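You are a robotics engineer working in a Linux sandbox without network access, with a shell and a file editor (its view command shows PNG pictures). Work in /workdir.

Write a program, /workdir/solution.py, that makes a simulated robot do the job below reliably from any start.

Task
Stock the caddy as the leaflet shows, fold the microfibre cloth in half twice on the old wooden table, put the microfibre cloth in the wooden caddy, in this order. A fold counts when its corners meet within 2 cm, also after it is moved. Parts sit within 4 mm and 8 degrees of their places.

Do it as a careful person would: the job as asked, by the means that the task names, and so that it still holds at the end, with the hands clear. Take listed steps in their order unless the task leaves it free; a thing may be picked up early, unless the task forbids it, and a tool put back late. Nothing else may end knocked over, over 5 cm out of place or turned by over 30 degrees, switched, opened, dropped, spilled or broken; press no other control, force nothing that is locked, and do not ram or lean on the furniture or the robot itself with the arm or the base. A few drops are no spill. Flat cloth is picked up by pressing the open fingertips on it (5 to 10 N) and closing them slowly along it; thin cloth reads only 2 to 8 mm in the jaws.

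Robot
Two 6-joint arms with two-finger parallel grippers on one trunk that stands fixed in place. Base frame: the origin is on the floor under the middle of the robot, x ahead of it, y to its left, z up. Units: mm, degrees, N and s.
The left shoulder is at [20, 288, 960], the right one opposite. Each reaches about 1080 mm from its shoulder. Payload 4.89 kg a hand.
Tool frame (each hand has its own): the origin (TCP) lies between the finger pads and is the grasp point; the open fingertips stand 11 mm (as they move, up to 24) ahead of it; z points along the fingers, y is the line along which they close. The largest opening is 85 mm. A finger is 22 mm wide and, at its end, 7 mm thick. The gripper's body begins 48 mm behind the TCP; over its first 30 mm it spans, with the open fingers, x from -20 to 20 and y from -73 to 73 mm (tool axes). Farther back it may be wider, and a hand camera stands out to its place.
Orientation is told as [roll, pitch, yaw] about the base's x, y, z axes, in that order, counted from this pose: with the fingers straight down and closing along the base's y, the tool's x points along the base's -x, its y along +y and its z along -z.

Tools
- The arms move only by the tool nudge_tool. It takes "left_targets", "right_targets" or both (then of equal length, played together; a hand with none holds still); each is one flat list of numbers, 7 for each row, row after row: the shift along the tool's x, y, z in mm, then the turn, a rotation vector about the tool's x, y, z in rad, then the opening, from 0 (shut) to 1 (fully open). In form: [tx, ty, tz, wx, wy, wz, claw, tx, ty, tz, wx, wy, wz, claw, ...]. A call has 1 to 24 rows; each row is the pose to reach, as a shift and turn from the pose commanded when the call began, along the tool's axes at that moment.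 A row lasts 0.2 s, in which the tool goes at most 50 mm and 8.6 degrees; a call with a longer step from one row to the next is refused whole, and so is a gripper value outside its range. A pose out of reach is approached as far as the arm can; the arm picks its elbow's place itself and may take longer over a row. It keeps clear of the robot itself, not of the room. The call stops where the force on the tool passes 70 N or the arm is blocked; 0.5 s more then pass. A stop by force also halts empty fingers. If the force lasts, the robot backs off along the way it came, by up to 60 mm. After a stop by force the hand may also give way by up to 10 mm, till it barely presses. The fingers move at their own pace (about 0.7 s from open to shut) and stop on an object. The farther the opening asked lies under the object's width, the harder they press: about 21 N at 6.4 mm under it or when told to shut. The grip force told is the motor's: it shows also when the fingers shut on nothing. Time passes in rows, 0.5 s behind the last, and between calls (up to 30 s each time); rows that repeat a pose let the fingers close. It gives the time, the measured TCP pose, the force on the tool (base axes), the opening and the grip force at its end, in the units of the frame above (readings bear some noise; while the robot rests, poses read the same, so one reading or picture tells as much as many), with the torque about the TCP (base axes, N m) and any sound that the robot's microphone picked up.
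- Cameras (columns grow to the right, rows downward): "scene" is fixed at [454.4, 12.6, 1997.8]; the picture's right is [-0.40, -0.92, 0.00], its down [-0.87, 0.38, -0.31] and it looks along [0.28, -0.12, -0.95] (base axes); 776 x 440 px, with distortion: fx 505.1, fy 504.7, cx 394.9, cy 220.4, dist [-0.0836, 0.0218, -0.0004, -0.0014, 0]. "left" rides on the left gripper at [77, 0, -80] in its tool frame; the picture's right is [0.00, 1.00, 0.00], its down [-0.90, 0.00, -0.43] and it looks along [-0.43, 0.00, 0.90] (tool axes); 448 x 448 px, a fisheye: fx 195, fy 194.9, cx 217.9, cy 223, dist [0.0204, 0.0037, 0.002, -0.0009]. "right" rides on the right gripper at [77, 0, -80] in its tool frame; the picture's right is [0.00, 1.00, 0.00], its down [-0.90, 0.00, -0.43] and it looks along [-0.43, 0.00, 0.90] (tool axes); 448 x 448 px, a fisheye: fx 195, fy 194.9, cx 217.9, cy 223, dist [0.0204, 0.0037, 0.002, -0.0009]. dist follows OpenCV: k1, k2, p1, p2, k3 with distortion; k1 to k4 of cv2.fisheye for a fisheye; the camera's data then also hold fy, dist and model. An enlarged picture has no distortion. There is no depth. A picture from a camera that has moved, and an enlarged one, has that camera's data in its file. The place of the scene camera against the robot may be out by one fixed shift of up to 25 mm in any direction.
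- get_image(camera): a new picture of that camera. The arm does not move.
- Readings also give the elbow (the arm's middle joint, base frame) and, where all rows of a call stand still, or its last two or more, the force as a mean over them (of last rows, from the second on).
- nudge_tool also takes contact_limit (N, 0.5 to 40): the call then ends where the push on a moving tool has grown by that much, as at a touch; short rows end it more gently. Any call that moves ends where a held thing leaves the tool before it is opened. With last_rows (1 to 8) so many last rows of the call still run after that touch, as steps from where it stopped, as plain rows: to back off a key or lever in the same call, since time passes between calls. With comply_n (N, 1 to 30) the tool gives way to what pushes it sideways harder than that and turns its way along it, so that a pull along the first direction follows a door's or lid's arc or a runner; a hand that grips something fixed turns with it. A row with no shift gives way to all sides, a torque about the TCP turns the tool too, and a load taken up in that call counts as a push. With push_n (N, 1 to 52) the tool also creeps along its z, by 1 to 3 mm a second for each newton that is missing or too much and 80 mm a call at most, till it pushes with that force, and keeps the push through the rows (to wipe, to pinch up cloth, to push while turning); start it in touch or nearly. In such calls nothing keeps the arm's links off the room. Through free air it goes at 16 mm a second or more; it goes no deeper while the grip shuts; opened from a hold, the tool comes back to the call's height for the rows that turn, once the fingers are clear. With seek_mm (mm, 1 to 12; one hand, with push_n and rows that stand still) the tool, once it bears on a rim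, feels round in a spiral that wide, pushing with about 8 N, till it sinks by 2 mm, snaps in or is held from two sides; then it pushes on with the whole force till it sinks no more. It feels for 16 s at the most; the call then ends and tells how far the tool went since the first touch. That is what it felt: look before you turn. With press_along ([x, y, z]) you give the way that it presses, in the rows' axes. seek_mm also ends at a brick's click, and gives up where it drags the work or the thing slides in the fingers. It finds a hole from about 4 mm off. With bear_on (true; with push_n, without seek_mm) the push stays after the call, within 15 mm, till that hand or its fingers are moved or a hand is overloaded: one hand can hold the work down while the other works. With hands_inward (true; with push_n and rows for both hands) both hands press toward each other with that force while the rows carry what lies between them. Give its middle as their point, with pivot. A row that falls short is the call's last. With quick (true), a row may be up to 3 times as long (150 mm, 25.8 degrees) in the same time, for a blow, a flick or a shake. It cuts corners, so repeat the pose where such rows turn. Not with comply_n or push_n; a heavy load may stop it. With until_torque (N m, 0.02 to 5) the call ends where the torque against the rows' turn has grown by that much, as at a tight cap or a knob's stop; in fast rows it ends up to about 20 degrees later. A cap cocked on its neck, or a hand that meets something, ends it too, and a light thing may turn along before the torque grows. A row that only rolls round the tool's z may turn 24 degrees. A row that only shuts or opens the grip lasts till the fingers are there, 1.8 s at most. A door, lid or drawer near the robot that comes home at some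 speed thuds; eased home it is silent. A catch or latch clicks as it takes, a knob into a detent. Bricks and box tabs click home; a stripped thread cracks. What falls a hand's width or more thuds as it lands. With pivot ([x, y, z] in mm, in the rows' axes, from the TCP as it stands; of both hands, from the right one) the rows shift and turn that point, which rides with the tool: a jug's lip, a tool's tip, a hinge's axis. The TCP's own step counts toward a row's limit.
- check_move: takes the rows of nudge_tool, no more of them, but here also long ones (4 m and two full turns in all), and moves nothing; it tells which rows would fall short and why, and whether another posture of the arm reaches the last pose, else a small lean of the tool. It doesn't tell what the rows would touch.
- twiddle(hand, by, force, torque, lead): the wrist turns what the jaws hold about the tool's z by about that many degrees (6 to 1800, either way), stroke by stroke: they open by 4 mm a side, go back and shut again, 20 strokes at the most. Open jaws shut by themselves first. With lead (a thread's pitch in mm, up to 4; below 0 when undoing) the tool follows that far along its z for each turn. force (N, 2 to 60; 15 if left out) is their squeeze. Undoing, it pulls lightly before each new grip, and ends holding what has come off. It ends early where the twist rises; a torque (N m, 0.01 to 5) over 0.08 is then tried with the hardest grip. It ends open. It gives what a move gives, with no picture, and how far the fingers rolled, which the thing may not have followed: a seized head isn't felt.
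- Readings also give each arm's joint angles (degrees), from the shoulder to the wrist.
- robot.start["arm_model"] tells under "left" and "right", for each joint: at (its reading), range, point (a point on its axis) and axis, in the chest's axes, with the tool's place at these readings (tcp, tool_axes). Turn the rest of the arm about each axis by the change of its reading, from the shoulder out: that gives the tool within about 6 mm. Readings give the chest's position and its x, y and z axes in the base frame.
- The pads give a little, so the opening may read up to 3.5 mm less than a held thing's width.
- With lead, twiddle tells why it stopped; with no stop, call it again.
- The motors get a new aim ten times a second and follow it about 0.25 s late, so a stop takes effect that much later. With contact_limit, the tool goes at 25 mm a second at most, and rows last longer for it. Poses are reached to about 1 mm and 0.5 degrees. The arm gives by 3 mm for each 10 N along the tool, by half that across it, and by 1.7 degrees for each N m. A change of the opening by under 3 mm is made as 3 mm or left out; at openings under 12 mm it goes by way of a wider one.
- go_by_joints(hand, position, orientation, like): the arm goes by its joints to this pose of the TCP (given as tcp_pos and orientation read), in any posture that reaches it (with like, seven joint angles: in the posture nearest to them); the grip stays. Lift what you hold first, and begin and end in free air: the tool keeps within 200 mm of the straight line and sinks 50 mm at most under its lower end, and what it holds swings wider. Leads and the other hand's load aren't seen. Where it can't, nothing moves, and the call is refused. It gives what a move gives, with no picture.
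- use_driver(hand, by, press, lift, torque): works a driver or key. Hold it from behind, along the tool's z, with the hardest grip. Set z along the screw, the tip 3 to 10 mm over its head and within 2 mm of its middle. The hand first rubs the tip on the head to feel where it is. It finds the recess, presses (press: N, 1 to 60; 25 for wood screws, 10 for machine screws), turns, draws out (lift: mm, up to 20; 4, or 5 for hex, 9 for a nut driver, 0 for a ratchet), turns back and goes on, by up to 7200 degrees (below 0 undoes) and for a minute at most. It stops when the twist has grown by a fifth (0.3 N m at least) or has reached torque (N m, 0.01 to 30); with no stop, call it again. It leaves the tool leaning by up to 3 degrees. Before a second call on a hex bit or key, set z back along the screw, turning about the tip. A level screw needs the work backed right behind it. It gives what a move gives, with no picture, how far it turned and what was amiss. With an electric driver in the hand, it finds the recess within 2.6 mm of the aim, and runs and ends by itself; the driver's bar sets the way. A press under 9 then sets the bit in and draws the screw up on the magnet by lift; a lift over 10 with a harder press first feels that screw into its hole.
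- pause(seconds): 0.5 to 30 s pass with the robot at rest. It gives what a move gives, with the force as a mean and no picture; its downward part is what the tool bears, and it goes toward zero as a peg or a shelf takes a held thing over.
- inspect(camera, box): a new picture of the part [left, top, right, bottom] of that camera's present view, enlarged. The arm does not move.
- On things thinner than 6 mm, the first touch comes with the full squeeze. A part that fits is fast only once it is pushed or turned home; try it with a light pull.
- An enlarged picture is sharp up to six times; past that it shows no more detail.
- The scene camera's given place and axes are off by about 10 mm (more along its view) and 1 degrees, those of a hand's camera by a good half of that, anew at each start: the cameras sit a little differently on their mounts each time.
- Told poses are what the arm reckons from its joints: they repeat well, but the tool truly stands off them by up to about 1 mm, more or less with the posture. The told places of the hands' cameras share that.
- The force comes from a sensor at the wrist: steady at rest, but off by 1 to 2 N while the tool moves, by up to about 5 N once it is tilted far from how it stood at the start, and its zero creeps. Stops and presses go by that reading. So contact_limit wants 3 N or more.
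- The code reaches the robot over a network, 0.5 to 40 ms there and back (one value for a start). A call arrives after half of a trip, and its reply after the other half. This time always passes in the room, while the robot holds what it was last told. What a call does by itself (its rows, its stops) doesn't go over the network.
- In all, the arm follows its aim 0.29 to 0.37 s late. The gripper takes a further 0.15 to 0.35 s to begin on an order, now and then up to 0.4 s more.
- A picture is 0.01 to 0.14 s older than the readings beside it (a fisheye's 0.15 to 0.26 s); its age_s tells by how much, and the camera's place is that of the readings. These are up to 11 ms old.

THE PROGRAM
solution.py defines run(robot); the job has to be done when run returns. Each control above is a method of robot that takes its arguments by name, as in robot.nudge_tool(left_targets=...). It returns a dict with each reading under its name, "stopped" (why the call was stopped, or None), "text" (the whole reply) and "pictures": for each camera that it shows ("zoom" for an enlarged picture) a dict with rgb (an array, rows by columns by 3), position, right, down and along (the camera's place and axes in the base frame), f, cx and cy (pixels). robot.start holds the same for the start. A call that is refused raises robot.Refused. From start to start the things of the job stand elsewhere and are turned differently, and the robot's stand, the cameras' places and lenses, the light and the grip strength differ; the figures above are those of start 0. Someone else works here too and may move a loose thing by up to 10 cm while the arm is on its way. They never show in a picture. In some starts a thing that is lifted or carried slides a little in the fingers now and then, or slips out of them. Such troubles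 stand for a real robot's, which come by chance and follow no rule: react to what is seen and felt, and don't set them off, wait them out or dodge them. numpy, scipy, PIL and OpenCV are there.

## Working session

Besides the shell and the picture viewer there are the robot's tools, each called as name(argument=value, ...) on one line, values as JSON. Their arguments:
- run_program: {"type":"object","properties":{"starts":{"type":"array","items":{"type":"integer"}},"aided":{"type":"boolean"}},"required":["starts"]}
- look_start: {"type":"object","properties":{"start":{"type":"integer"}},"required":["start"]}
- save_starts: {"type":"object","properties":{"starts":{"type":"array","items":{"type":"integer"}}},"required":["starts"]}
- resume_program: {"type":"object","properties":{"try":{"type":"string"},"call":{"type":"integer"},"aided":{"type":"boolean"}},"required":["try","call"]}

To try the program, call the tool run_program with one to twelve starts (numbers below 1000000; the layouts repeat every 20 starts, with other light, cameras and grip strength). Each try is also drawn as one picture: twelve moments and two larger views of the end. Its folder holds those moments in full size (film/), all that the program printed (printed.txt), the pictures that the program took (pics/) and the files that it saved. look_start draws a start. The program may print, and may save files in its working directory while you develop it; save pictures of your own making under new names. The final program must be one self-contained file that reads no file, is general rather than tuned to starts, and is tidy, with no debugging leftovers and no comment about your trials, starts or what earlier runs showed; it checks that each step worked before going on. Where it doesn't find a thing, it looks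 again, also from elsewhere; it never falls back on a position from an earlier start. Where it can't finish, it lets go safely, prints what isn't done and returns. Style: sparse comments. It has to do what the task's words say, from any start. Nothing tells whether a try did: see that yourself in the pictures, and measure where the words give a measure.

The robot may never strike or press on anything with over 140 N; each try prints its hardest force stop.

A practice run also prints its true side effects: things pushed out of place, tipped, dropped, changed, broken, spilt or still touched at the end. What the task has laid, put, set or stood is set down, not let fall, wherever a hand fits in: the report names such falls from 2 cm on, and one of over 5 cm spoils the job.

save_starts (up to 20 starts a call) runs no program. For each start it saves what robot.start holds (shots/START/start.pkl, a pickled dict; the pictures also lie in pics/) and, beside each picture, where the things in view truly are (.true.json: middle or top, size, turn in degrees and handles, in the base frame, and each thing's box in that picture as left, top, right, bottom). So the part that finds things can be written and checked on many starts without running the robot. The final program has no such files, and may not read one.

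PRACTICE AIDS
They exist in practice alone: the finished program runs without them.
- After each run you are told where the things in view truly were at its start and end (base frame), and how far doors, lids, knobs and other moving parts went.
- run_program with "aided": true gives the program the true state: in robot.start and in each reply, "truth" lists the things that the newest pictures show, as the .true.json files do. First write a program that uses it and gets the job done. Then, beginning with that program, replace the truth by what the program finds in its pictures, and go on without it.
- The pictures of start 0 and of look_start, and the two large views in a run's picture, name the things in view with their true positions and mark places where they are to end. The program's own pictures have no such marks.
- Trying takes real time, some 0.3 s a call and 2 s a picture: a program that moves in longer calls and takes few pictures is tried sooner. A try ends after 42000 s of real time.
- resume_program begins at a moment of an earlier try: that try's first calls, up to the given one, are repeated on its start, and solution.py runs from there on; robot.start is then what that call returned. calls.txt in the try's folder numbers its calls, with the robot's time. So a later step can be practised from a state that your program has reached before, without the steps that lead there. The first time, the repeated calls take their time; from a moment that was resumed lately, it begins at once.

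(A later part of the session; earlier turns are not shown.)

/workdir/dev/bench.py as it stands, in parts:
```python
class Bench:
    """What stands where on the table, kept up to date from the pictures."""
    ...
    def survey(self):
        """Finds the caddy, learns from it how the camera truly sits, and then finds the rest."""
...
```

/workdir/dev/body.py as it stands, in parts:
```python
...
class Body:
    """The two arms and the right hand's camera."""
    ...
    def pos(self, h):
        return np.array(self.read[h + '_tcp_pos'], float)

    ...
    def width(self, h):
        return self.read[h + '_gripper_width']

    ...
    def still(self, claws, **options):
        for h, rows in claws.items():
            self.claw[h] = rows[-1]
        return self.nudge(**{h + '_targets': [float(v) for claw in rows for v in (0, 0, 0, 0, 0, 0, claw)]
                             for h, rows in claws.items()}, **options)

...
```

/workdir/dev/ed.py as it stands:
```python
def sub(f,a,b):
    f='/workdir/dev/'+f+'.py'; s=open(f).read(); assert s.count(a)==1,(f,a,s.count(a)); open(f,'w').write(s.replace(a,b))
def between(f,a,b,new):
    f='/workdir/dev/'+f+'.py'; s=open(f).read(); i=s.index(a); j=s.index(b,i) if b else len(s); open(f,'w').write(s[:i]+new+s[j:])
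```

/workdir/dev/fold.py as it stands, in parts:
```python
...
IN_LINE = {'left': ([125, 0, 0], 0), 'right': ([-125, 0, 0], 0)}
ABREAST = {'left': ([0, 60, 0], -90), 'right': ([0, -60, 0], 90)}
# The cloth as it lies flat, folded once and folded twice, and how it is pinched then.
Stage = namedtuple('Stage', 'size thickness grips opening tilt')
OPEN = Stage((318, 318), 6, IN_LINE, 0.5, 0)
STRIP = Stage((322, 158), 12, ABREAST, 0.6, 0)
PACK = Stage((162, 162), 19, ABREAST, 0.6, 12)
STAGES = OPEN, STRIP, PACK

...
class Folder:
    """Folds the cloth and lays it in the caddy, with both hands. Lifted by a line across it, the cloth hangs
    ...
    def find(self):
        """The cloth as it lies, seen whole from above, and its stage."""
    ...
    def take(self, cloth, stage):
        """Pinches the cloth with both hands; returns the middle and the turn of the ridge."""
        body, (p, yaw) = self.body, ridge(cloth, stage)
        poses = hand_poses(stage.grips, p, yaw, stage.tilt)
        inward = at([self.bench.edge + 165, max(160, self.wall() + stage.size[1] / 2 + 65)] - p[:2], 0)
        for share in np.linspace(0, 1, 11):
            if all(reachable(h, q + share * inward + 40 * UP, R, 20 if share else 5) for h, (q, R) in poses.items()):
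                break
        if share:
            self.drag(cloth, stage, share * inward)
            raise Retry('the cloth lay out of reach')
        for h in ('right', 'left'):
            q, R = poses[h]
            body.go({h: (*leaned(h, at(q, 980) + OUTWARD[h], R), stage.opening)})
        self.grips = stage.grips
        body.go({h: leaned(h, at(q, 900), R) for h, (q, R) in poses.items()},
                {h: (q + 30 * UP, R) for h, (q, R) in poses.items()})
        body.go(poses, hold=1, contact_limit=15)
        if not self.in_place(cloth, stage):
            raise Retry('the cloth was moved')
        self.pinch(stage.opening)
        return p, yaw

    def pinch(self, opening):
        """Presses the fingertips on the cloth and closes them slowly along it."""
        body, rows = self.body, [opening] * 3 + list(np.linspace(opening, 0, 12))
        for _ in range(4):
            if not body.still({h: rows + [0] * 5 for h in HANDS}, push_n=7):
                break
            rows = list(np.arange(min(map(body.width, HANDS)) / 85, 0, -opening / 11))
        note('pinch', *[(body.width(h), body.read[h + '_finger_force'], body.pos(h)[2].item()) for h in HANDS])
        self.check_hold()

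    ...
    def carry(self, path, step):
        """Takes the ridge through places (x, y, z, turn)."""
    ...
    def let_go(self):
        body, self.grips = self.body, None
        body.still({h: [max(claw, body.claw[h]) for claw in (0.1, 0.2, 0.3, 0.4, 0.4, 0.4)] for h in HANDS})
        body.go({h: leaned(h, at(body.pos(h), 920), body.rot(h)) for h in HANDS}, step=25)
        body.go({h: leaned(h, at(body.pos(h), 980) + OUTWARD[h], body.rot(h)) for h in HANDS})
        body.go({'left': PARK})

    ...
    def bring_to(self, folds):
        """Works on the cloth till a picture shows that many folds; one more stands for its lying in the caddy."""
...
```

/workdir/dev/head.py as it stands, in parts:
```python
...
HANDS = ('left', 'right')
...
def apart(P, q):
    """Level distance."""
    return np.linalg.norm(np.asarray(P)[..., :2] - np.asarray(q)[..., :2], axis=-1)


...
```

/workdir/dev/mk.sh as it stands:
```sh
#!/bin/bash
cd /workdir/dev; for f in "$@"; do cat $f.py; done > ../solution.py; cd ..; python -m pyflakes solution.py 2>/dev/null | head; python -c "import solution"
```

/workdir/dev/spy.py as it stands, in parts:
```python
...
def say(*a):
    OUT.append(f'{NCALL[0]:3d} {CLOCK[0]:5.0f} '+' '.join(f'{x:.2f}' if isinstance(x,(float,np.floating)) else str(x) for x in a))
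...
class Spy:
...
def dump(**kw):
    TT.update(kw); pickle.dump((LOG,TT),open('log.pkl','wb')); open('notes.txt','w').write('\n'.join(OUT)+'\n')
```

View /workdir/pics/m.png

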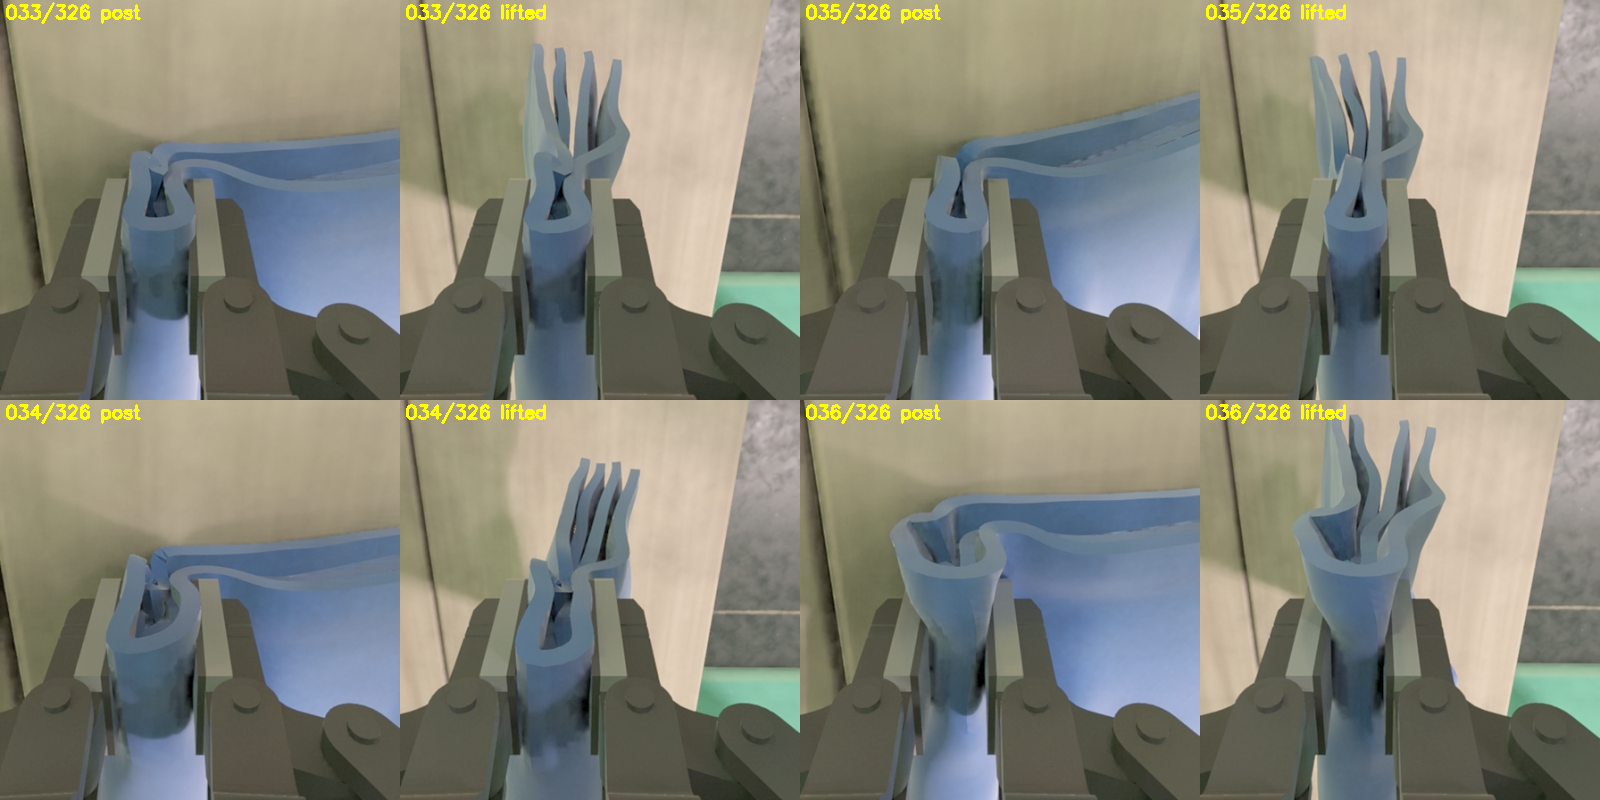

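```bash
cd /workdir
python - <<'E'
exec(open('dev/ed.py').read())
sub('fold',"""Stage = namedtuple('Stage', 'size thickness grips opening tilt')
OPEN = Stage((318, 318), 6, IN_LINE, 0.5, 0)
STRIP = Stage((322, 158), 12, ABREAST, 0.6, 0)
PACK = Stage((162, 162), 19, ABREAST, 0.6, 12)
""","""Stage = namedtuple('Stage', 'size thickness grips opening tilt push sinking_rows')
OPEN = Stage((318, 318), 6, IN_LINE, 0.5, 0, 7, 3)
STRIP = Stage((322, 158), 12, ABREAST, 0.6, 0, 7, 3)
PACK = Stage((162, 162), 19, ABREAST, 0.6, 12, 15, 7)
""")
sub('fold',"self.pinch(stage.opening)","self.pinch(stage)")
sub('fold',"""    def pinch(self, opening):
        \"\"\"Presses the fingertips on the cloth and closes them slowly along it.\"\"\"
        body, rows = self.body, [opening] * 3 + list(np.linspace(opening, 0, 12))
        for _ in range(4):
            if not body.still({h: rows + [0] * 5 for h in HANDS}, push_n=7):
                break
            rows = list(np.arange(min(map(body.width, HANDS)) / 85, 0, -opening / 11))
""","""    def pinch(self, stage):
        \"\"\"Presses the fingertips on the cloth and closes them slowly along it.\"\"\"
        body, rows = self.body, [stage.opening] * stage.sinking_rows + list(np.linspace(stage.opening, 0, 12))
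        for _ in range(4):
            if not body.still({h: rows + [0] * 5 for h in HANDS}, push_n=stage.push):
                break
            rows = list(np.arange(min(map(body.width, HANDS)) / 85, 0, -stage.opening / 11))
""")
E
cat > dev/e17.py <<'E'
LAY=[(730,-178),(698,-45),(631,-246),(668,-184),(690,-135),(678,-143),(722,-184),(748,-131),(687,-43),(632,-157),(647,-142),(634,-137),(648,-145),(654,-130),(731,-183),(641,-94),(661,-150),(696,-102),(766,-142),(762,-96)]
INWARD={'left':([0,62,0],-90),'right':([0,-50,0],90)}
VAR=dict(G=PACK._replace(push=15),H=PACK._replace(push=15,grips=INWARD),K=PACK._replace(push=22))
def own(body):
    for cam in ('right','left','scene'):
        t=[t for t in body.robot.r.get_image(camera=cam)['truth'] if 'cloth' in t['name']]
        if t: return np.array(t[0]['own_corners'])[[2,3,0,1]]
def rel(c): return ' '.join('%d,%d'%tuple(q[:2]) for q in (c-c[3])[:3])
def side(body,tag,box=(150,175,300,325)):
    TAG[0]=tag; body.robot.inspect(camera='right',box=[float(v) for v in box]); TAG[0]=''
def run(robot):
    robot=Spy(robot); bench=Bench(Body(robot)); body=bench.body
    try:
        bench.survey(); f=Folder(bench); f.bring_to(2)
        k=int(np.argmin([apart(l,bench.caddy.top) for l in LAY]))
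        cloth=f.seen[0]; c0=own(body); name='GHK'[k%3]
        for j in range(5):
            p,yaw=f.take(cloth,VAR[name]); w=[round(body.width(h)) for h in HANDS]; z=[round(body.pos(h)[2]) for h in HANDS]; side(body,'post')
            x,y=bench.edge,p[1]
            f.carry([(p[0]-60,y,945,yaw),(x-24,y,945,0)],20); c2=own(body); side(body,'hang')
            f.carry([(x-24,y,850,0),(x+31,y,805,0),(x+71,y,797,0),(x+178,y,792,0)],16); f.near-=[60,0,0]
            f.let_go(); cloth,_=f.find(); c3=own(body)
            say('TRIAL',name,k,j,w,z,'hang',(c2[3,2]-c2[:3,2]).astype(int),'|',rel(c0),'>',rel(c3),'D',(c3-c3[3]-c0+c0[3])[0,:2].astype(int)); c0=c3
    except Exception: say(traceback.format_exc()); print(traceback.format_exc()[-200:])
    dump(fix=body.fix,pose=bench.caddy.pose)
E
dev/mk.sh head geo see items scene body bench stock fold spy e17
```

```text
(no output)
```

run_program(starts=[320,321,322,323,324,325,326,327,328,329,330,331], aided=true)

```text
start 320: the program ran to its end; ended at 347 s after 163 calls; force stops 0; side effects: none; picture: runs/037_start320/film.png
truly, at the start (base frame, mm): wooden caddy middle [730.0, -178.0, 765.0], turned -90.0 degrees; orange screw jar middle [574.0, -337.0, 780.0], turned 13.0 degrees; green grease tub middle [591.0, -418.0, 776.0], turned -176.0 degrees; blue cleaner can middle [662.0, -322.0, 806.0], turned -71.0 degrees; yellow oil bottle middle [955.0, -360.0, 801.0], turned -166.0 degrees; small black torch middle [817.0, -436.0, 809.0], turned 41.0 degrees; red round brush middle [727.0, -393.0, 803.0], turned -77.0 degrees; microfibre cloth middle [700.0, 125.0, 753.0], its own corners [[553.0, 310.0, 754.0], [519.0, -11.0, 753.0], [839.0, -53.0, 754.0], [874.0, 269.0, 753.0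]], 100% lying open; old wooden table top [890.0, 150.0, 750.0], turned -90.0 degrees; wooden caddy top [676.0, -178.0, 756.0], turned -90.0 degrees
truly, at the end (base frame, mm): wooden caddy middle [730.0, -178.0, 765.0], turned -90.0 degrees; orange screw jar middle [574.0, -337.0, 780.0], turned 13.0 degrees; green grease tub middle [591.0, -418.0, 776.0], turned -176.0 degrees; blue cleaner can middle [662.0, -322.0, 806.0], turned -71.0 degrees; yellow oil bottle middle [955.0, -360.0, 801.0], turned -166.0 degrees; small black torch middle [817.0, -436.0, 809.0], turned 41.0 degrees; red round brush middle [727.0, -393.0, 803.0], turned -77.0 degrees; microfibre cloth middle [626.0, 192.0, 762.0], its own corners [[545.0, 112.0, 758.0], [568.0, 99.0, 768.0], [522.0, 136.0, 753.0], [559.0, 111.0, 755.0]], 29% lying open; old wooden table top [890.0, 150.0, 750.0], turned -90.0 degrees; wooden caddy top [676.0, -178.0, 756.0], turned -90.0 degrees; vice jaw middle [490.0, 630.0, 820.0], slid to 0.0 (shut 0.0, open 80.0); vice screw bar middle [415.0, 630.0, 796.0], turned to 0.0 degrees (shut 0.0, open 200.0)
truly, parts that move: vice jaw slides from 0 (shut) to 80 (open) mm: 0 at the start, 0 to 0 on the way, 0 at the end; vice screw bar turns from 0 (shut) to 200 (open) degrees: 0 at the start, 0 to 0 on the way, 0 at the end

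start 321: the program ran to its end; ended at 346 s after 162 calls; force stops 0; side effects: none; picture: runs/037_start321/film.png
truly, at the start (base frame, mm): wooden caddy middle [698.0, -45.0, 765.0], turned -90.0 degrees; orange screw jar middle [534.0, -260.0, 780.0], turned -48.0 degrees; green grease tub middle [734.0, -195.0, 776.0], turned 138.0 degrees; blue cleaner can middle [920.0, -193.0, 806.0], turned 117.0 degrees; yellow oil bottle middle [842.0, -247.0, 801.0], turned -49.0 degrees; small black torch middle [916.0, -115.0, 809.0], turned 91.0 degrees; red round brush middle [605.0, -225.0, 803.0], turned -70.0 degrees; microfibre cloth middle [760.0, 253.0, 753.0], its own corners [[575.0, 400.0, 754.0], [613.0, 79.0, 753.0], [934.0, 111.0, 754.0], [896.0, 432.0, 753.0]], 100% lying open; old wooden table top [890.0, 300.0, 750.0], turned -90.0 degrees; wooden caddy top [643.0, -45.0, 756.0], turned -90.0 degrees; tumbler middle [800.0, 650.0, 796.0], turned -90.0 degrees
truly, at the end (base frame, mm): wooden caddy middle [698.0, -45.0, 765.0], turned -90.0 degrees; orange screw jar middle [534.0, -260.0, 780.0], turned -48.0 degrees; green grease tub middle [734.0, -195.0, 776.0], turned 138.0 degrees; blue cleaner can middle [920.0, -193.0, 806.0], turned 117.0 degrees; yellow oil bottle middle [842.0, -247.0, 801.0], turned -49.0 degrees; small black torch middle [916.0, -115.0, 809.0], turned 91.0 degrees; red round brush middle [605.0, -225.0, 803.0], turned -70.0 degrees; microfibre cloth middle [627.0, 225.0, 762.0], its own corners [[538.0, 153.0, 761.0], [549.0, 147.0, 771.0], [553.0, 141.0, 753.0], [552.0, 147.0, 759.0]], 27% lying open; old wooden table top [890.0, 300.0, 750.0], turned -90.0 degrees; wooden caddy top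 [643.0, -45.0, 756.0], turned -90.0 degrees; vice jaw middle [490.0, 780.0, 820.0], slid to 0.0 (shut 0.0, open 80.0); vice screw bar middle [415.0, 780.0, 796.0], turned to 0.0 degrees (shut 0.0, open 200.0)
truly, parts that move: vice jaw slides from 0 (shut) to 80 (open) mm: 0 at the start, 0 to 0 on the way, 0 at the end; vice screw bar turns from 0 (shut) to 200 (open) degrees: 0 at the start, 0 to 0 on the way, 0 at the end

start 322: the program ran to its end; ended at 350 s after 162 calls; force stops 0; side effects: none; picture: runs/037_start322/film.png
truly, at the start (base frame, mm): wooden caddy middle [631.0, -246.0, 765.0], turned -91.0 degrees; orange screw jar middle [488.0, -463.0, 780.0], turned 3.0 degrees; green grease tub middle [612.0, -403.0, 776.0], turned -89.0 degrees; blue cleaner can middle [855.0, -442.0, 806.0], turned 109.0 degrees; yellow oil bottle middle [487.0, -387.0, 801.0], turned 18.0 degrees; small black torch middle [702.0, -410.0, 809.0], turned 39.0 degrees; red round brush middle [553.0, -384.0, 803.0], turned -89.0 degrees; microfibre cloth middle [661.0, 97.0, 753.0], its own corners [[479.0, 249.0, 754.0], [510.0, -73.0, 753.0], [832.0, -49.0, 754.0], [801.0, 273.0, 753.0]], 100% lying open; old wooden table top [840.0, 100.0, 750.0], turned -90.0 degrees; wooden caddy top [576.0, -245.0, 756.0], turned -91.0 degrees
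truly, at the end (base frame, mm): wooden caddy middle [631.0, -246.0, 765.0], turned -91.0 degrees; orange screw jar middle [488.0, -463.0, 780.0], turned 3.0 degrees; green grease tub middle [612.0, -403.0, 776.0], turned -89.0 degrees; blue cleaner can middle [855.0, -442.0, 806.0], turned 109.0 degrees; yellow oil bottle middle [487.0, -387.0, 801.0], turned 18.0 degrees; small black torch middle [702.0, -410.0, 809.0], turned 39.0 degrees; red round brush middle [553.0, -384.0, 803.0], turned -89.0 degrees; microfibre cloth middle [574.0, 218.0, 762.0], its own corners [[481.0, 144.0, 761.0], [500.0, 144.0, 771.0], [497.0, 141.0, 753.0], [498.0, 134.0, 759.0]], 27% lying open; old wooden table top [840.0, 100.0, 750.0], turned -90.0 degrees; wooden caddy top [576.0, -245.0, 756.0], turned -91.0 degrees; vice jaw middle [440.0, 580.0, 820.0], slid to 0.0 (shut 0.0, open 80.0); vice screw bar middle [365.0, 580.0, 796.0], turned to 0.0 degrees (shut 0.0, open 200.0); tumbler middle [750.0, 450.0, 796.0], turned -90.0 degrees
truly, parts that move: vice jaw slides from 0 (shut) to 80 (open) mm: 0 at the start, 0 to 0 on the way, 0 at the end; vice screw bar turns from 0 (shut) to 200 (open) degrees: 0 at the start, 0 to 0 on the way, 0 at the end

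start 323: the program ran to its end; ended at 342 s after 162 calls; force stops 0; side effects: none; picture: runs/037_start323/film.png
truly, at the start (base frame, mm): wooden caddy middle [668.0, -184.0, 765.0], turned -92.0 degrees; orange screw jar middle [842.0, -378.0, 780.0], turned -126.0 degrees; green grease tub middle [531.0, -407.0, 776.0], turned -71.0 degrees; blue cleaner can middle [654.0, -363.0, 806.0], turned -85.0 degrees; yellow oil bottle middle [725.0, -339.0, 801.0], turned 103.0 degrees; small black torch middle [462.0, -405.0, 809.0], turned -10.0 degrees; red round brush middle [686.0, -415.0, 803.0], turned -128.0 degrees; microfibre cloth middle [697.0, 112.0, 753.0], its own corners [[503.0, 248.0, 754.0], [561.0, -70.0, 753.0], [879.0, -19.0, 754.0], [822.0, 299.0, 753.0]], 100% lying open; old wooden table top [840.0, 150.0, 750.0], turned -90.0 degrees; wooden caddy top [614.0, -182.0, 756.0], turned -92.0 degrees
truly, at the end (base frame, mm): wooden caddy middle [668.0, -184.0, 765.0], turned -92.0 degrees; orange screw jar middle [842.0, -378.0, 780.0], turned -126.0 degrees; green grease tub middle [531.0, -407.0, 776.0], turned -71.0 degrees; blue cleaner can middle [654.0, -363.0, 806.0], turned -85.0 degrees; yellow oil bottle middle [725.0, -339.0, 801.0], turned 103.0 degrees; small black torch middle [462.0, -405.0, 809.0], turned -10.0 degrees; red round brush middle [686.0, -415.0, 803.0], turned -128.0 degrees; microfibre cloth middle [579.0, 199.0, 762.0], its own corners [[494.0, 121.0, 763.0], [504.0, 118.0, 771.0], [498.0, 128.0, 753.0], [497.0, 128.0, 758.0]], 27% lying open; old wooden table top [840.0, 150.0, 750.0], turned -90.0 degrees; wooden caddy top [614.0, -182.0, 756.0], turned -92.0 degrees; vice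 jaw middle [440.0, 630.0, 820.0], slid to 0.0 (shut 0.0, open 80.0); vice screw bar middle [365.0, 630.0, 796.0], turned to 0.0 degrees (shut 0.0, open 200.0); tumbler middle [750.0, 500.0, 796.0], turned -90.0 degrees
truly, parts that move: vice jaw slides from 0 (shut) to 80 (open) mm: 0 at the start, 0 to 0 on the way, 0 at the end; vice screw bar turns from 0 (shut) to 200 (open) degrees: 0 at the start, 0 to 0 on the way, 0 at the end

start 324: the program ran to its end; ended at 344 s after 162 calls; force stops 0; side effects: none; picture: runs/037_start324/film.png
truly, at the start (base frame, mm): wooden caddy middle [690.0, -135.0, 765.0], turned -87.0 degrees; orange screw jar middle [495.0, -327.0, 780.0], turned 145.0 degrees; green grease tub middle [587.0, -296.0, 776.0], turned -70.0 degrees; blue cleaner can middle [974.0, -211.0, 806.0], turned -67.0 degrees; yellow oil bottle middle [783.0, -374.0, 801.0], turned -39.0 degrees; small black torch middle [867.0, -293.0, 809.0], turned 1.0 degrees; red round brush middle [705.0, -288.0, 803.0], turned -92.0 degrees; microfibre cloth middle [668.0, 205.0, 753.0], its own corners [[465.0, 327.0, 754.0], [546.0, 14.0, 753.0], [860.0, 87.0, 754.0], [779.0, 401.0, 753.0]], 100% lying open; old wooden table top [840.0, 200.0, 750.0], turned -90.0 degrees; wooden caddy top [636.0, -138.0, 756.0], turned -87.0 degrees; tumbler middle [750.0, 550.0, 796.0], turned -90.0 degrees; leaflet middle [1027.0, 82.0, 883.0], turned -96.0 degrees
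truly, at the end (base frame, mm): wooden caddy middle [690.0, -135.0, 765.0], turned -87.0 degrees; orange screw jar middle [495.0, -327.0, 780.0], turned 145.0 degrees; green grease tub middle [587.0, -296.0, 776.0], turned -70.0 degrees; blue cleaner can middle [974.0, -211.0, 806.0], turned -67.0 degrees; yellow oil bottle middle [783.0, -374.0, 801.0], turned -39.0 degrees; small black torch middle [867.0, -293.0, 809.0], turned 1.0 degrees; red round brush middle [705.0, -288.0, 803.0], turned -92.0 degrees; microfibre cloth middle [577.0, 194.0, 762.0], its own corners [[489.0, 121.0, 764.0], [504.0, 112.0, 771.0], [495.0, 116.0, 753.0], [494.0, 124.0, 759.0]], 27% lying open; old wooden table top [840.0, 200.0, 750.0], turned -90.0 degrees; wooden caddy top [636.0, -138.0, 756.0], turned -87.0 degrees; vice jaw middle [440.0, 680.0, 820.0], slid to 0.0 (shut 0.0, open 80.0); vice screw bar middle [365.0, 680.0, 796.0], turned to 0.0 degrees (shut 0.0, open 200.0); tumbler middle [750.0, 550.0, 796.0], turned -90.0 degrees
truly, parts that move: vice jaw slides from 0 (shut) to 80 (open) mm: 0 at the start, 0 to 0 on the way, 0 at the end; vice screw bar turns from 0 (shut) to 200 (open) degrees: 0 at the start, 0 to 0 on the way, 0 at the end

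start 325: the program ran to its end; ended at 341 s after 164 calls; force stops 0; side effects: none; picture: runs/037_start325/film.png
truly, at the start (base frame, mm): wooden caddy middle [678.0, -143.0, 765.0], turned -90.0 degrees; orange screw jar middle [522.0, -328.0, 780.0], turned 2.0 degrees; green grease tub middle [644.0, -310.0, 776.0], turned -93.0 degrees; blue cleaner can middle [912.0, -333.0, 806.0], turned 153.0 degrees; yellow oil bottle middle [834.0, -379.0, 801.0], turned -28.0 degrees; small black torch middle [756.0, -325.0, 809.0], turned -168.0 degrees; red round brush middle [729.0, -375.0, 803.0], turned -81.0 degrees; microfibre cloth middle [680.0, 223.0, 753.0], its own corners [[509.0, 386.0, 754.0], [518.0, 63.0, 753.0], [841.0, 66.0, 754.0], [832.0, 389.0, 753.0]], 100% lying open; old wooden table top [840.0, 200.0, 750.0], turned -90.0 degrees; wooden caddy top [624.0, -143.0, 756.0], turned -90.0 degrees
truly, at the end (base frame, mm): wooden caddy middle [678.0, -143.0, 765.0], turned -90.0 degrees; orange screw jar middle [522.0, -328.0, 780.0], turned 2.0 degrees; green grease tub middle [644.0, -310.0, 776.0], turned -93.0 degrees; blue cleaner can middle [912.0, -333.0, 806.0], turned 153.0 degrees; yellow oil bottle middle [834.0, -379.0, 801.0], turned -28.0 degrees; small black torch middle [756.0, -325.0, 809.0], turned -168.0 degrees; red round brush middle [729.0, -375.0, 803.0], turned -81.0 degrees; microfibre cloth middle [576.0, 194.0, 762.0], its own corners [[492.0, 116.0, 763.0], [511.0, 106.0, 771.0], [490.0, 122.0, 753.0], [497.0, 119.0, 759.0]], 27% lying open; old wooden table top [840.0, 200.0, 750.0], turned -90.0 degrees; wooden caddy top [624.0, -143.0, 756.0], turned -90.0 degrees; vice jaw middle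 [440.0, 680.0, 820.0], slid to 0.0 (shut 0.0, open 80.0); vice screw bar middle [365.0, 680.0, 796.0], turned to 0.0 degrees (shut 0.0, open 200.0); tumbler middle [750.0, 550.0, 796.0], turned -90.0 degrees
truly, parts that move: vice jaw slides from 0 (shut) to 80 (open) mm: 0 at the start, 0 to 0 on the way, 0 at the end; vice screw bar turns from 0 (shut) to 200 (open) degrees: 0 at the start, 0 to 0 on the way, 0 at the end

start 326: the program ran to its end; ended at 345 s after 163 calls; force stops 0; side effects: none; picture: runs/037_start326/film.png
truly, at the start (base frame, mm): wooden caddy middle [722.0, -184.0, 765.0], turned -87.0 degrees; orange screw jar middle [534.0, -348.0, 780.0], turned 60.0 degrees; green grease tub middle [743.0, -342.0, 776.0], turned -72.0 degrees; blue cleaner can middle [561.0, -428.0, 806.0], turned -101.0 degrees; yellow oil bottle middle [938.0, -328.0, 801.0], turned 58.0 degrees; small black torch middle [796.0, -415.0, 809.0], turned -5.0 degrees; red round brush middle [677.0, -394.0, 803.0], turned -95.0 degrees; microfibre cloth middle [721.0, 116.0, 753.0], its own corners [[570.0, 298.0, 754.0], [543.0, -24.0, 753.0], [863.0, -59.0, 754.0], [892.0, 264.0, 753.0]], 100% lying open; old wooden table top [890.0, 150.0, 750.0], turned -90.0 degrees; wooden caddy top [668.0, -186.0, 756.0], turned -87.0 degrees; tumbler middle [800.0, 500.0, 796.0], turned -90.0 degrees
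truly, at the end (base frame, mm): wooden caddy middle [722.0, -184.0, 765.0], turned -87.0 degrees; orange screw jar middle [534.0, -348.0, 780.0], turned 60.0 degrees; green grease tub middle [743.0, -342.0, 776.0], turned -72.0 degrees; blue cleaner can middle [561.0, -428.0, 806.0], turned -101.0 degrees; yellow oil bottle middle [938.0, -328.0, 801.0], turned 58.0 degrees; small black torch middle [796.0, -415.0, 809.0], turned -5.0 degrees; red round brush middle [677.0, -394.0, 803.0], turned -95.0 degrees; microfibre cloth middle [631.0, 198.0, 763.0], its own corners [[547.0, 121.0, 762.0], [570.0, 117.0, 770.0], [532.0, 137.0, 753.0], [556.0, 114.0, 757.0]], 27% lying open; old wooden table top [890.0, 150.0, 750.0], turned -90.0 degrees; wooden caddy top [668.0, -186.0, 756.0], turned -87.0 degrees; vice jaw middle [490.0, 630.0, 820.0], slid to 0.0 (shut 0.0, open 80.0); vice screw bar middle [415.0, 630.0, 796.0], turned to 0.0 degrees (shut 0.0, open 200.0)
truly, parts that move: vice jaw slides from 0 (shut) to 80 (open) mm: 0 at the start, 0 to 0 on the way, 0 at the end; vice screw bar turns from 0 (shut) to 200 (open) degrees: 0 at the start, 0 to 0 on the way, 0 at the end

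start 327: the program ran to its end; ended at 185 s after 81 calls; force stops 0; side effects: none; picture: runs/037_start327/film.png
truly, at the start (base frame, mm): wooden caddy middle [748.0, -131.0, 765.0], turned -89.0 degrees; orange screw jar middle [688.0, -296.0, 780.0], turned 10.0 degrees; green grease tub middle [828.0, -351.0, 776.0], turned 2.0 degrees; blue cleaner can middle [762.0, -304.0, 806.0], turned -98.0 degrees; yellow oil bottle middle [910.0, -367.0, 801.0], turned -10.0 degrees; small black torch middle [855.0, -276.0, 809.0], turned -133.0 degrees; red round brush middle [769.0, -367.0, 803.0], turned -93.0 degrees; microfibre cloth middle [753.0, 187.0, 753.0], its own corners [[569.0, 336.0, 754.0], [604.0, 15.0, 753.0], [926.0, 43.0, 754.0], [891.0, 365.0, 753.0]], 100% lying open; old wooden table top [940.0, 200.0, 750.0], turned -90.0 degrees; wooden caddy top [694.0, -132.0, 756.0], turned -89.0 degrees
truly, at the end (base frame, mm): wooden caddy middle [748.0, -131.0, 765.0], turned -89.0 degrees; orange screw jar middle [688.0, -296.0, 780.0], turned 10.0 degrees; green grease tub middle [828.0, -351.0, 776.0], turned 2.0 degrees; blue cleaner can middle [762.0, -304.0, 806.0], turned -98.0 degrees; yellow oil bottle middle [910.0, -367.0, 801.0], turned -10.0 degrees; small black torch middle [855.0, -276.0, 809.0], turned -133.0 degrees; red round brush middle [769.0, -367.0, 803.0], turned -93.0 degrees; microfibre cloth middle [662.0, 180.0, 762.0], its own corners [[571.0, 108.0, 762.0], [586.0, 105.0, 771.0], [583.0, 104.0, 753.0], [582.0, 103.0, 759.0]], 26% lying open; old wooden table top [940.0, 200.0, 750.0], turned -90.0 degrees; wooden caddy top [694.0, -132.0, 756.0], turned -89.0 degrees; vice jaw middle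 [540.0, 680.0, 820.0], slid to 0.0 (shut 0.0, open 80.0); vice screw bar middle [465.0, 680.0, 796.0], turned to 0.0 degrees (shut 0.0, open 200.0)
truly, parts that move: vice jaw slides from 0 (shut) to 80 (open) mm: 0 at the start, 0 to 0 on the way, 0 at the end; vice screw bar turns from 0 (shut) to 200 (open) degrees: 0 at the start, 0 to 0 on the way, 0 at the end
or h in HANDS]; side(body,'post')
          ~~~~~~^^^^^^^^^^^^^^^^^
  File "solution.py", line 1421, in take
    raise Retry('the cloth lay out of reach')
<run_path>.Retry: the cloth lay out of reach

start 328: the program ran to its end; ended at 347 s after 162 calls; force stops 0; side effects: none; picture: runs/037_start328/film.png
truly, at the start (base frame, mm): wooden caddy middle [687.0, -43.0, 765.0], turned -90.0 degrees; orange screw jar middle [584.0, -208.0, 780.0], turned 5.0 degrees; green grease tub middle [775.0, -261.0, 776.0], turned -66.0 degrees; blue cleaner can middle [899.0, -132.0, 806.0], turned -12.0 degrees; yellow oil bottle middle [995.0, -226.0, 801.0], turned -85.0 degrees; small black torch middle [900.0, -206.0, 809.0], turned -12.0 degrees; red round brush middle [700.0, -234.0, 803.0], turned -113.0 degrees; microfibre cloth middle [721.0, 296.0, 753.0], its own corners [[572.0, 480.0, 754.0], [540.0, 158.0, 753.0], [860.0, 119.0, 754.0], [893.0, 441.0, 753.0]], 100% lying open; old wooden table top [890.0, 300.0, 750.0], turned -90.0 degrees; wooden caddy top [633.0, -42.0, 756.0], turned -90.0 degrees
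truly, at the end (base frame, mm): wooden caddy middle [687.0, -43.0, 765.0], turned -90.0 degrees; orange screw jar middle [584.0, -208.0, 780.0], turned 5.0 degrees; green grease tub middle [775.0, -261.0, 776.0], turned -66.0 degrees; blue cleaner can middle [899.0, -132.0, 806.0], turned -12.0 degrees; yellow oil bottle middle [995.0, -226.0, 801.0], turned -85.0 degrees; small black torch middle [900.0, -206.0, 809.0], turned -12.0 degrees; red round brush middle [700.0, -234.0, 803.0], turned -113.0 degrees; microfibre cloth middle [629.0, 223.0, 762.0], its own corners [[539.0, 146.0, 761.0], [561.0, 139.0, 771.0], [543.0, 154.0, 753.0], [554.0, 144.0, 758.0]], 27% lying open; old wooden table top [890.0, 300.0, 750.0], turned -90.0 degrees; wooden caddy top [633.0, -42.0, 756.0], turned -90.0 degrees; vice jaw middle [490.0, 780.0, 820.0], slid to 0.0 (shut 0.0, open 80.0); vice screw bar middle [415.0, 780.0, 796.0], turned to 0.0 degrees (shut 0.0, open 200.0)
truly, parts that move: vice jaw slides from 0 (shut) to 80 (open) mm: 0 at the start, 0 to 0 on the way, 0 at the end; vice screw bar turns from 0 (shut) to 200 (open) degrees: 0 at the start, 0 to 0 on the way, 0 at the end

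start 329: the program ran to its end; ended at 347 s after 165 calls; force stops 0; side effects: none; picture: runs/037_start329/film.png
truly, at the start (base frame, mm): wooden caddy middle [632.0, -158.0, 765.0], turned -90.0 degrees; orange screw jar middle [568.0, -312.0, 780.0], turned -98.0 degrees; green grease tub middle [712.0, -386.0, 776.0], turned 70.0 degrees; blue cleaner can middle [868.0, -179.0, 806.0], turned 130.0 degrees; yellow oil bottle middle [847.0, -265.0, 801.0], turned -93.0 degrees; small black torch middle [488.0, -312.0, 809.0], turned 94.0 degrees; red round brush middle [657.0, -316.0, 803.0], turned -118.0 degrees; microfibre cloth middle [659.0, 183.0, 753.0], its own corners [[518.0, 373.0, 754.0], [473.0, 52.0, 753.0], [792.0, 1.0, 754.0], [837.0, 321.0, 753.0]], 100% lying open; old wooden table top [840.0, 200.0, 750.0], turned -90.0 degrees; wooden caddy top [578.0, -157.0, 756.0], turned -90.0 degrees
truly, at the end (base frame, mm): wooden caddy middle [632.0, -158.0, 765.0], turned -90.0 degrees; orange screw jar middle [568.0, -312.0, 780.0], turned -98.0 degrees; green grease tub middle [712.0, -386.0, 776.0], turned 70.0 degrees; blue cleaner can middle [868.0, -179.0, 806.0], turned 130.0 degrees; yellow oil bottle middle [847.0, -265.0, 801.0], turned -93.0 degrees; small black torch middle [488.0, -312.0, 809.0], turned 94.0 degrees; red round brush middle [657.0, -316.0, 803.0], turned -118.0 degrees; microfibre cloth middle [577.0, 193.0, 762.0], its own corners [[499.0, 113.0, 763.0], [526.0, 98.0, 768.0], [474.0, 129.0, 753.0], [501.0, 115.0, 758.0]], 29% lying open; old wooden table top [840.0, 200.0, 750.0], turned -90.0 degrees; wooden caddy top [578.0, -157.0, 756.0], turned -90.0 degrees; vice jaw middle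 [440.0, 680.0, 820.0], slid to 0.0 (shut 0.0, open 80.0); vice screw bar middle [365.0, 680.0, 796.0], turned to 0.0 degrees (shut 0.0, open 200.0); tumbler middle [750.0, 550.0, 796.0], turned -90.0 degrees
truly, parts that move: vice jaw slides from 0 (shut) to 80 (open) mm: 0 at the start, 0 to 0 on the way, 0 at the end; vice screw bar turns from 0 (shut) to 200 (open) degrees: 0 at the start, 0 to 0 on the way, 0 at the end

start 330: the program ran to its end; ended at 345 s after 162 calls; force stops 0; side effects: none; picture: runs/037_start330/film.png
truly, at the start (base frame, mm): wooden caddy middle [647.0, -142.0, 765.0], turned -94.0 degrees; orange screw jar middle [500.0, -357.0, 780.0], turned 4.0 degrees; green grease tub middle [593.0, -309.0, 776.0], turned -87.0 degrees; blue cleaner can middle [942.0, -284.0, 806.0], turned -117.0 degrees; yellow oil bottle middle [750.0, -327.0, 801.0], turned -107.0 degrees; small black torch middle [821.0, -343.0, 809.0], turned 50.0 degrees; red round brush middle [695.0, -335.0, 803.0], turned -109.0 degrees; microfibre cloth middle [701.0, 159.0, 753.0], its own corners [[510.0, 300.0, 754.0], [561.0, -20.0, 753.0], [880.0, 24.0, 754.0], [831.0, 343.0, 753.0]], 100% lying open; old wooden table top [840.0, 200.0, 750.0], turned -90.0 degrees; wooden caddy top [593.0, -138.0, 756.0], turned -94.0 degrees; tumbler middle [750.0, 550.0, 796.0], turned -90.0 degrees; leaflet middle [1043.0, 25.0, 883.0], turned -81.0 degrees
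truly, at the end (base frame, mm): wooden caddy middle [647.0, -142.0, 765.0], turned -94.0 degrees; orange screw jar middle [500.0, -357.0, 780.0], turned 4.0 degrees; green grease tub middle [593.0, -309.0, 776.0], turned -87.0 degrees; blue cleaner can middle [942.0, -284.0, 806.0], turned -117.0 degrees; yellow oil bottle middle [750.0, -327.0, 801.0], turned -107.0 degrees; small black torch middle [821.0, -343.0, 809.0], turned 50.0 degrees; red round brush middle [695.0, -335.0, 803.0], turned -109.0 degrees; microfibre cloth middle [576.0, 189.0, 762.0], its own corners [[488.0, 122.0, 763.0], [504.0, 112.0, 770.0], [495.0, 104.0, 753.0], [500.0, 109.0, 759.0]], 28% lying open; old wooden table top [840.0, 200.0, 750.0], turned -90.0 degrees; wooden caddy top [593.0, -138.0, 756.0], turned -94.0 degrees; vice jaw middle [440.0, 680.0, 820.0], slid to 0.0 (shut 0.0, open 80.0); vice screw bar middle [365.0, 680.0, 796.0], turned to 0.0 degrees (shut 0.0, open 200.0); tumbler middle [750.0, 550.0, 796.0], turned -90.0 degrees
truly, parts that move: vice jaw slides from 0 (shut) to 80 (open) mm: 0 at the start, 0 to 0 on the way, 0 at the end; vice screw bar turns from 0 (shut) to 200 (open) degrees: 0 at the start, 0 to 0 on the way, 0 at the end

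start 331: the program ran to its end; ended at 357 s after 164 calls; force stops 0; side effects: none; picture: runs/037_start331/film.png
truly, at the start (base frame, mm): wooden caddy middle [634.0, -137.0, 765.0], turned -91.0 degrees; orange screw jar middle [497.0, -357.0, 780.0], turned -84.0 degrees; green grease tub middle [939.0, -339.0, 776.0], turned 121.0 degrees; blue cleaner can middle [583.0, -302.0, 806.0], turned 85.0 degrees; yellow oil bottle middle [909.0, -257.0, 801.0], turned 168.0 degrees; small black torch middle [702.0, -299.0, 809.0], turned 6.0 degrees; red round brush middle [758.0, -348.0, 803.0], turned -66.0 degrees; microfibre cloth middle [666.0, 176.0, 753.0], its own corners [[497.0, 341.0, 754.0], [502.0, 18.0, 753.0], [825.0, 17.0, 754.0], [820.0, 340.0, 753.0]], 100% lying open; old wooden table top [840.0, 200.0, 750.0], turned -90.0 degrees; wooden caddy top [580.0, -136.0, 756.0], turned -91.0 degrees; tumbler middle [750.0, 550.0, 796.0], turned -90.0 degrees
truly, at the end (base frame, mm): wooden caddy middle [634.0, -137.0, 765.0], turned -91.0 degrees; orange screw jar middle [497.0, -357.0, 780.0], turned -84.0 degrees; green grease tub middle [939.0, -339.0, 776.0], turned 121.0 degrees; blue cleaner can middle [583.0, -302.0, 806.0], turned 85.0 degrees; yellow oil bottle middle [909.0, -257.0, 801.0], turned 168.0 degrees; small black torch middle [702.0, -299.0, 809.0], turned 6.0 degrees; red round brush middle [758.0, -348.0, 803.0], turned -66.0 degrees; microfibre cloth middle [577.0, 189.0, 762.0], its own corners [[492.0, 117.0, 764.0], [505.0, 112.0, 770.0], [494.0, 108.0, 753.0], [494.0, 115.0, 759.0]], 27% lying open; old wooden table top [840.0, 200.0, 750.0], turned -90.0 degrees; wooden caddy top [580.0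, -136.0, 756.0], turned -91.0 degrees; vice jaw middle [440.0, 680.0, 820.0], slid to 0.0 (shut 0.0, open 80.0); vice screw bar middle [365.0, 680.0, 796.0], turned to 0.0 degrees (shut 0.0, open 200.0); tumbler middle [750.0, 550.0, 796.0], turned -90.0 degrees
truly, parts that move: vice jaw slides from 0 (shut) to 80 (open) mm: 0 at the start, 0 to 0 on the way, 0 at the end; vice screw bar turns from 0 (shut) to 200 (open) degrees: 0 at the start, 0 to 0 on the way, 0 at the end
```

```bash
cd /workdir; grep -h TRIAL runs/037_start*/notes.txt | cut -c11- | sort -k2,2 -s | cut -c1-200
```

```text
TRIAL G 0 0 [12, 11] [781, 781] hang [23 10 17] | 4,-4 -2,2 -10,2 > -11,8 -3,5 -12,4 D [-15  12]
TRIAL G 0 1 [12, 10] [781, 782] hang [36 11 20] | -11,8 -3,5 -12,4 > -22,17 -2,6 -15,7 D [-11   9]
TRIAL G 0 2 [13, 11] [780, 781] hang [49 16 26] | -22,17 -2,6 -15,7 > -36,29 -6,9 -17,8 D [-14  12]
TRIAL G 0 3 [13, 12] [780, 781] hang [49 15 27] | -36,29 -6,9 -17,8 > -40,30 -8,10 -22,10 D [-4  1]
TRIAL G 0 4 [12, 13] [780, 780] hang [58 18 30] | -40,30 -8,10 -22,10 > -46,37 -9,12 -23,13 D [-6  7]
TRIAL G 3 0 [18, 16] [782, 780] hang [22 17 18] | -3,10 -5,8 -9,-1 > -7,7 -8,6 -11,0 D [-4 -3]
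TRIAL G 3 1 [18, 18] [782, 780] hang [21 18 18] | -7,7 -8,6 -11,0 > -6,8 -7,8 -11,1 D [1 1]
TRIAL G 3 2 [18, 17] [781, 780] hang [21 17 17] | -6,8 -7,8 -11,1 > -7,8 -8,7 -11,1 D [-1  0]
TRIAL G 3 3 [18, 19] [781, 780] hang [21 17 17] | -7,8 -8,7 -11,1 > -6,8 -7,8 -11,2 D [1 0]
TRIAL G 3 4 [18, 17] [782, 780] hang [23 20 18] | -6,8 -7,8 -11,2 > -6,10 -7,10 -10,3 D [0 2]
TRIAL G 6 0 [16, 12] [781, 781] hang [29 11 18] | -1,1 -4,-3 -10,-4 > -18,6 -3,-6 -13,-2 D [-17   5]
TRIAL G 6 1 [17, 14] [782, 781] hang [37 20 25] | -18,6 -3,-6 -13,-2 > -22,11 -10,-2 -16,1 D [-4  5]
TRIAL G 6 2 [18, 14] [783, 781] hang [50 25 27] | -22,11 -10,-2 -16,1 > -36,23 -14,0 -19,3 D [-14  12]
TRIAL G 6 3 [17, 14] [784, 781] hang [49 21 27] | -36,23 -14,0 -19,3 > -35,19 -12,-3 -20,3 D [ 1 -4]
TRIAL G 6 4 [18, 13] [782, 781] hang [51 20 27] | -35,19 -12,-3 -20,3 > -38,20 -14,-3 -23,4 D [-3  1]
TRIAL G 9 0 [13, 11] [780, 780] hang [27 10 15] | 0,2 -4,8 -10,4 > -15,15 -4,11 -11,6 D [-15  13]
TRIAL G 9 1 [12, 12] [781, 781] hang [40 14 18] | -15,15 -4,11 -11,6 > -26,22 -6,11 -13,7 D [-11   7]
TRIAL G 9 2 [12, 11] [781, 781] hang [52 22 23] | -26,22 -6,11 -13,7 > -39,29 -13,14 -16,8 D [-13   7]
TRIAL G 9 3 [12, 12] [782, 780] hang [62 28 28] | -39,29 -13,14 -16,8 > -49,32 -19,15 -22,12 D [-10   3]
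TRIAL G 9 4 [12, 13] [782, 780] hang [61 31 31] | -49,32 -19,15 -22,12 > -52,31 -25,17 -27,15 D [-3 -1]
TRIAL H 1 0 [14, 12] [781, 781] hang [11 11 14] | 6,-5 -2,5 -8,2 > 4,-5 -1,4 -9,3 D [-2  0]
TRIAL H 1 1 [14, 12] [781, 781] hang [13 11 16] | 4,-5 -1,4 -9,3 > 3,-3 1,5 -9,3 D [-1  2]
TRIAL H 1 2 [16, 12] [781, 781] hang [12 10 16] | 3,-3 1,5 -9,3 > 3,-4 1,3 -10,3 D [ 0 -1]
TRIAL H 1 3 [13, 12] [781, 781] hang [11  8 16] | 3,-4 1,3 -10,3 > 3,-5 2,2 -11,4 D [ 0 -1]
TRIAL H 1 4 [13, 13] [781, 781] hang [13  8 17] | 3,-5 2,2 -11,4 > 4,-6 3,0 -11,6 D [ 1 -1]
TRIAL H 4 0 [16, 13] [781, 781] hang [17 14 17] | 1,-1 -4,5 -9,2 > -5,0 -5,6 -11,4 D [-6  1]
TRIAL H 4 1 [16, 14] [781, 781] hang [23 25 24] | -5,0 -5,6 -11,4 > -9,3 -10,11 -13,6 D [-4  3]
TRIAL H 4 2 [17, 15] [781, 781] hang [21 17 20] | -9,3 -10,11 -13,6 > -9,3 -9,9 -14,7 D [0 0]
TRIAL H 4 3 [15, 15] [781, 781] hang [24 18 22] | -9,3 -9,9 -14,7 > -9,3 -9,9 -14,7 D [0 0]
TRIAL H 4 4 [16, 15] [782, 781] hang [25 22 24] | -9,3 -9,9 -14,7 > -9,4 -10,12 -15,9 D [0 1]
TRIAL H 7 0 [14, 14] [780, 781] hang [18 12 17] | -4,5 -5,2 -12,1 > -3,-1 -4,-2 -15,3 D [ 1 -6]
TRIAL H 10 0 [17, 14] [780, 781] hang [19 15 16] | -6,2 -6,4 -10,5 > -3,-5 -4,0 -12,6 D [ 3 -7]
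TRIAL H 10 1 [17, 17] [781, 781] hang [19 15 19] | -3,-5 -4,0 -12,6 > -4,-6 -3,-3 -13,7 D [-1 -1]
TRIAL H 10 2 [18, 17] [781, 781] hang [18 10 18] | -4,-6 -3,-3 -13,7 > -3,-8 -2,-3 -12,7 D [ 1 -2]
TRIAL H 10 3 [17, 15] [781, 781] hang [22 14 21] | -3,-8 -2,-3 -12,7 > -5,-9 -2,-4 -12,8 D [-2 -1]
TRIAL H 10 4 [17, 14] [781, 781] hang [24 13 21] | -5,-9 -2,-4 -12,8 > -9,-8 -4,-3 -16,10 D [-4  1]
TRIAL K 2 0 [18, 14] [781, 780] hang [14 12 18] | -1,4 -2,-1 -10,-1 > 2,0 -2,-3 -12,-1 D [ 3 -4]
TRIAL K 2 1 [17, 15] [781, 780] hang [13 12 21] | 2,0 -2,-3 -12,-1 > 1,0 -2,-5 -15,-1 D [-1  0]
TRIAL K 2 2 [17, 16] [780, 779] hang [11 10 21] | 1,0 -2,-5 -15,-1 > 0,0 -1,-6 -15,-2 D [-1  0]
TRIAL K 2 3 [18, 16] [780, 780] hang [11 11 23] | 0,0 -1,-6 -15,-2 > -1,-1 -2,-8 -16,-1 D [-1 -1]
TRIAL K 2 4 [14, 15] [781, 780] hang [15 10 25] | -1,-1 -2,-8 -16,-1 > -3,-3 -2,-10 -19,0 D [-2 -2]
TRIAL K 5 0 [14, 14] [781, 779] hang [13 12 16] | 0,2 -3,5 -8,0 > -4,2 -5,4 -13,2 D [-4  0]
TRIAL K 5 1 [14, 13] [781, 779] hang [28 24 23] | -4,2 -5,4 -13,2 > -13,12 -12,12 -14,5 D [-9 10]
TRIAL K 5 2 [14, 15] [781, 779] hang [25 21 21] | -13,12 -12,12 -14,5 > -13,11 -12,12 -15,6 D [ 0 -1]
TRIAL K 5 3 [15, 15] [780, 779] hang [29 22 24] | -13,11 -12,12 -15,6 > -17,14 -13,13 -18,8 D [-4  3]
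TRIAL K 5 4 [15, 13] [780, 778] hang [34 23 25] | -17,14 -13,13 -18,8 > -21,16 -14,13 -19,10 D [-4  2]
TRIAL K 8 0 [17, 16] [779, 779] hang [14 11 16] | -1,6 -2,2 -10,-2 > -5,7 -6,3 -15,0 D [-4  1]
TRIAL K 8 1 [15, 14] [780, 780] hang [29 13 22] | -5,7 -6,3 -15,0 > -16,15 -5,4 -17,4 D [-11   8]
TRIAL K 8 2 [16, 16] [779, 779] hang [31 15 25] | -16,15 -5,4 -17,4 > -17,14 -6,3 -19,4 D [-1 -1]
TRIAL K 8 3 [16, 16] [779, 780] hang [31 16 26] | -17,14 -6,3 -19,4 > -17,15 -7,5 -21,6 D [0 1]
TRIAL K 8 4 [16, 16] [779, 779] hang [31 17 26] | -17,15 -7,5 -21,6 > -18,15 -7,5 -22,7 D [-1  0]
TRIAL K 11 0 [15, 14] [780, 780] hang [22 17 19] | -3,3 -7,7 -10,2 > -5,1 -6,5 -12,3 D [-2 -2]
TRIAL K 11 1 [14, 15] [780, 780] hang [26 20 23] | -5,1 -6,5 -12,3 > -7,0 -8,3 -13,4 D [-2 -1]
TRIAL K 11 2 [14, 15] [780, 780] hang [25 20 20] | -7,0 -8,3 -13,4 > -7,-3 -8,1 -12,2 D [ 0 -3]
TRIAL K 11 3 [14, 16] [780, 780] hang [22 19 21] | -7,-3 -8,1 -12,2 > -8,-3 -8,1 -12,4 D [-1  0]
TRIAL K 11 4 [15, 17] [780, 779] hang [26 21 21] | -8,-3 -8,1 -12,4 > -11,-4 -11,3 -13,5 D [-3 -1]
```

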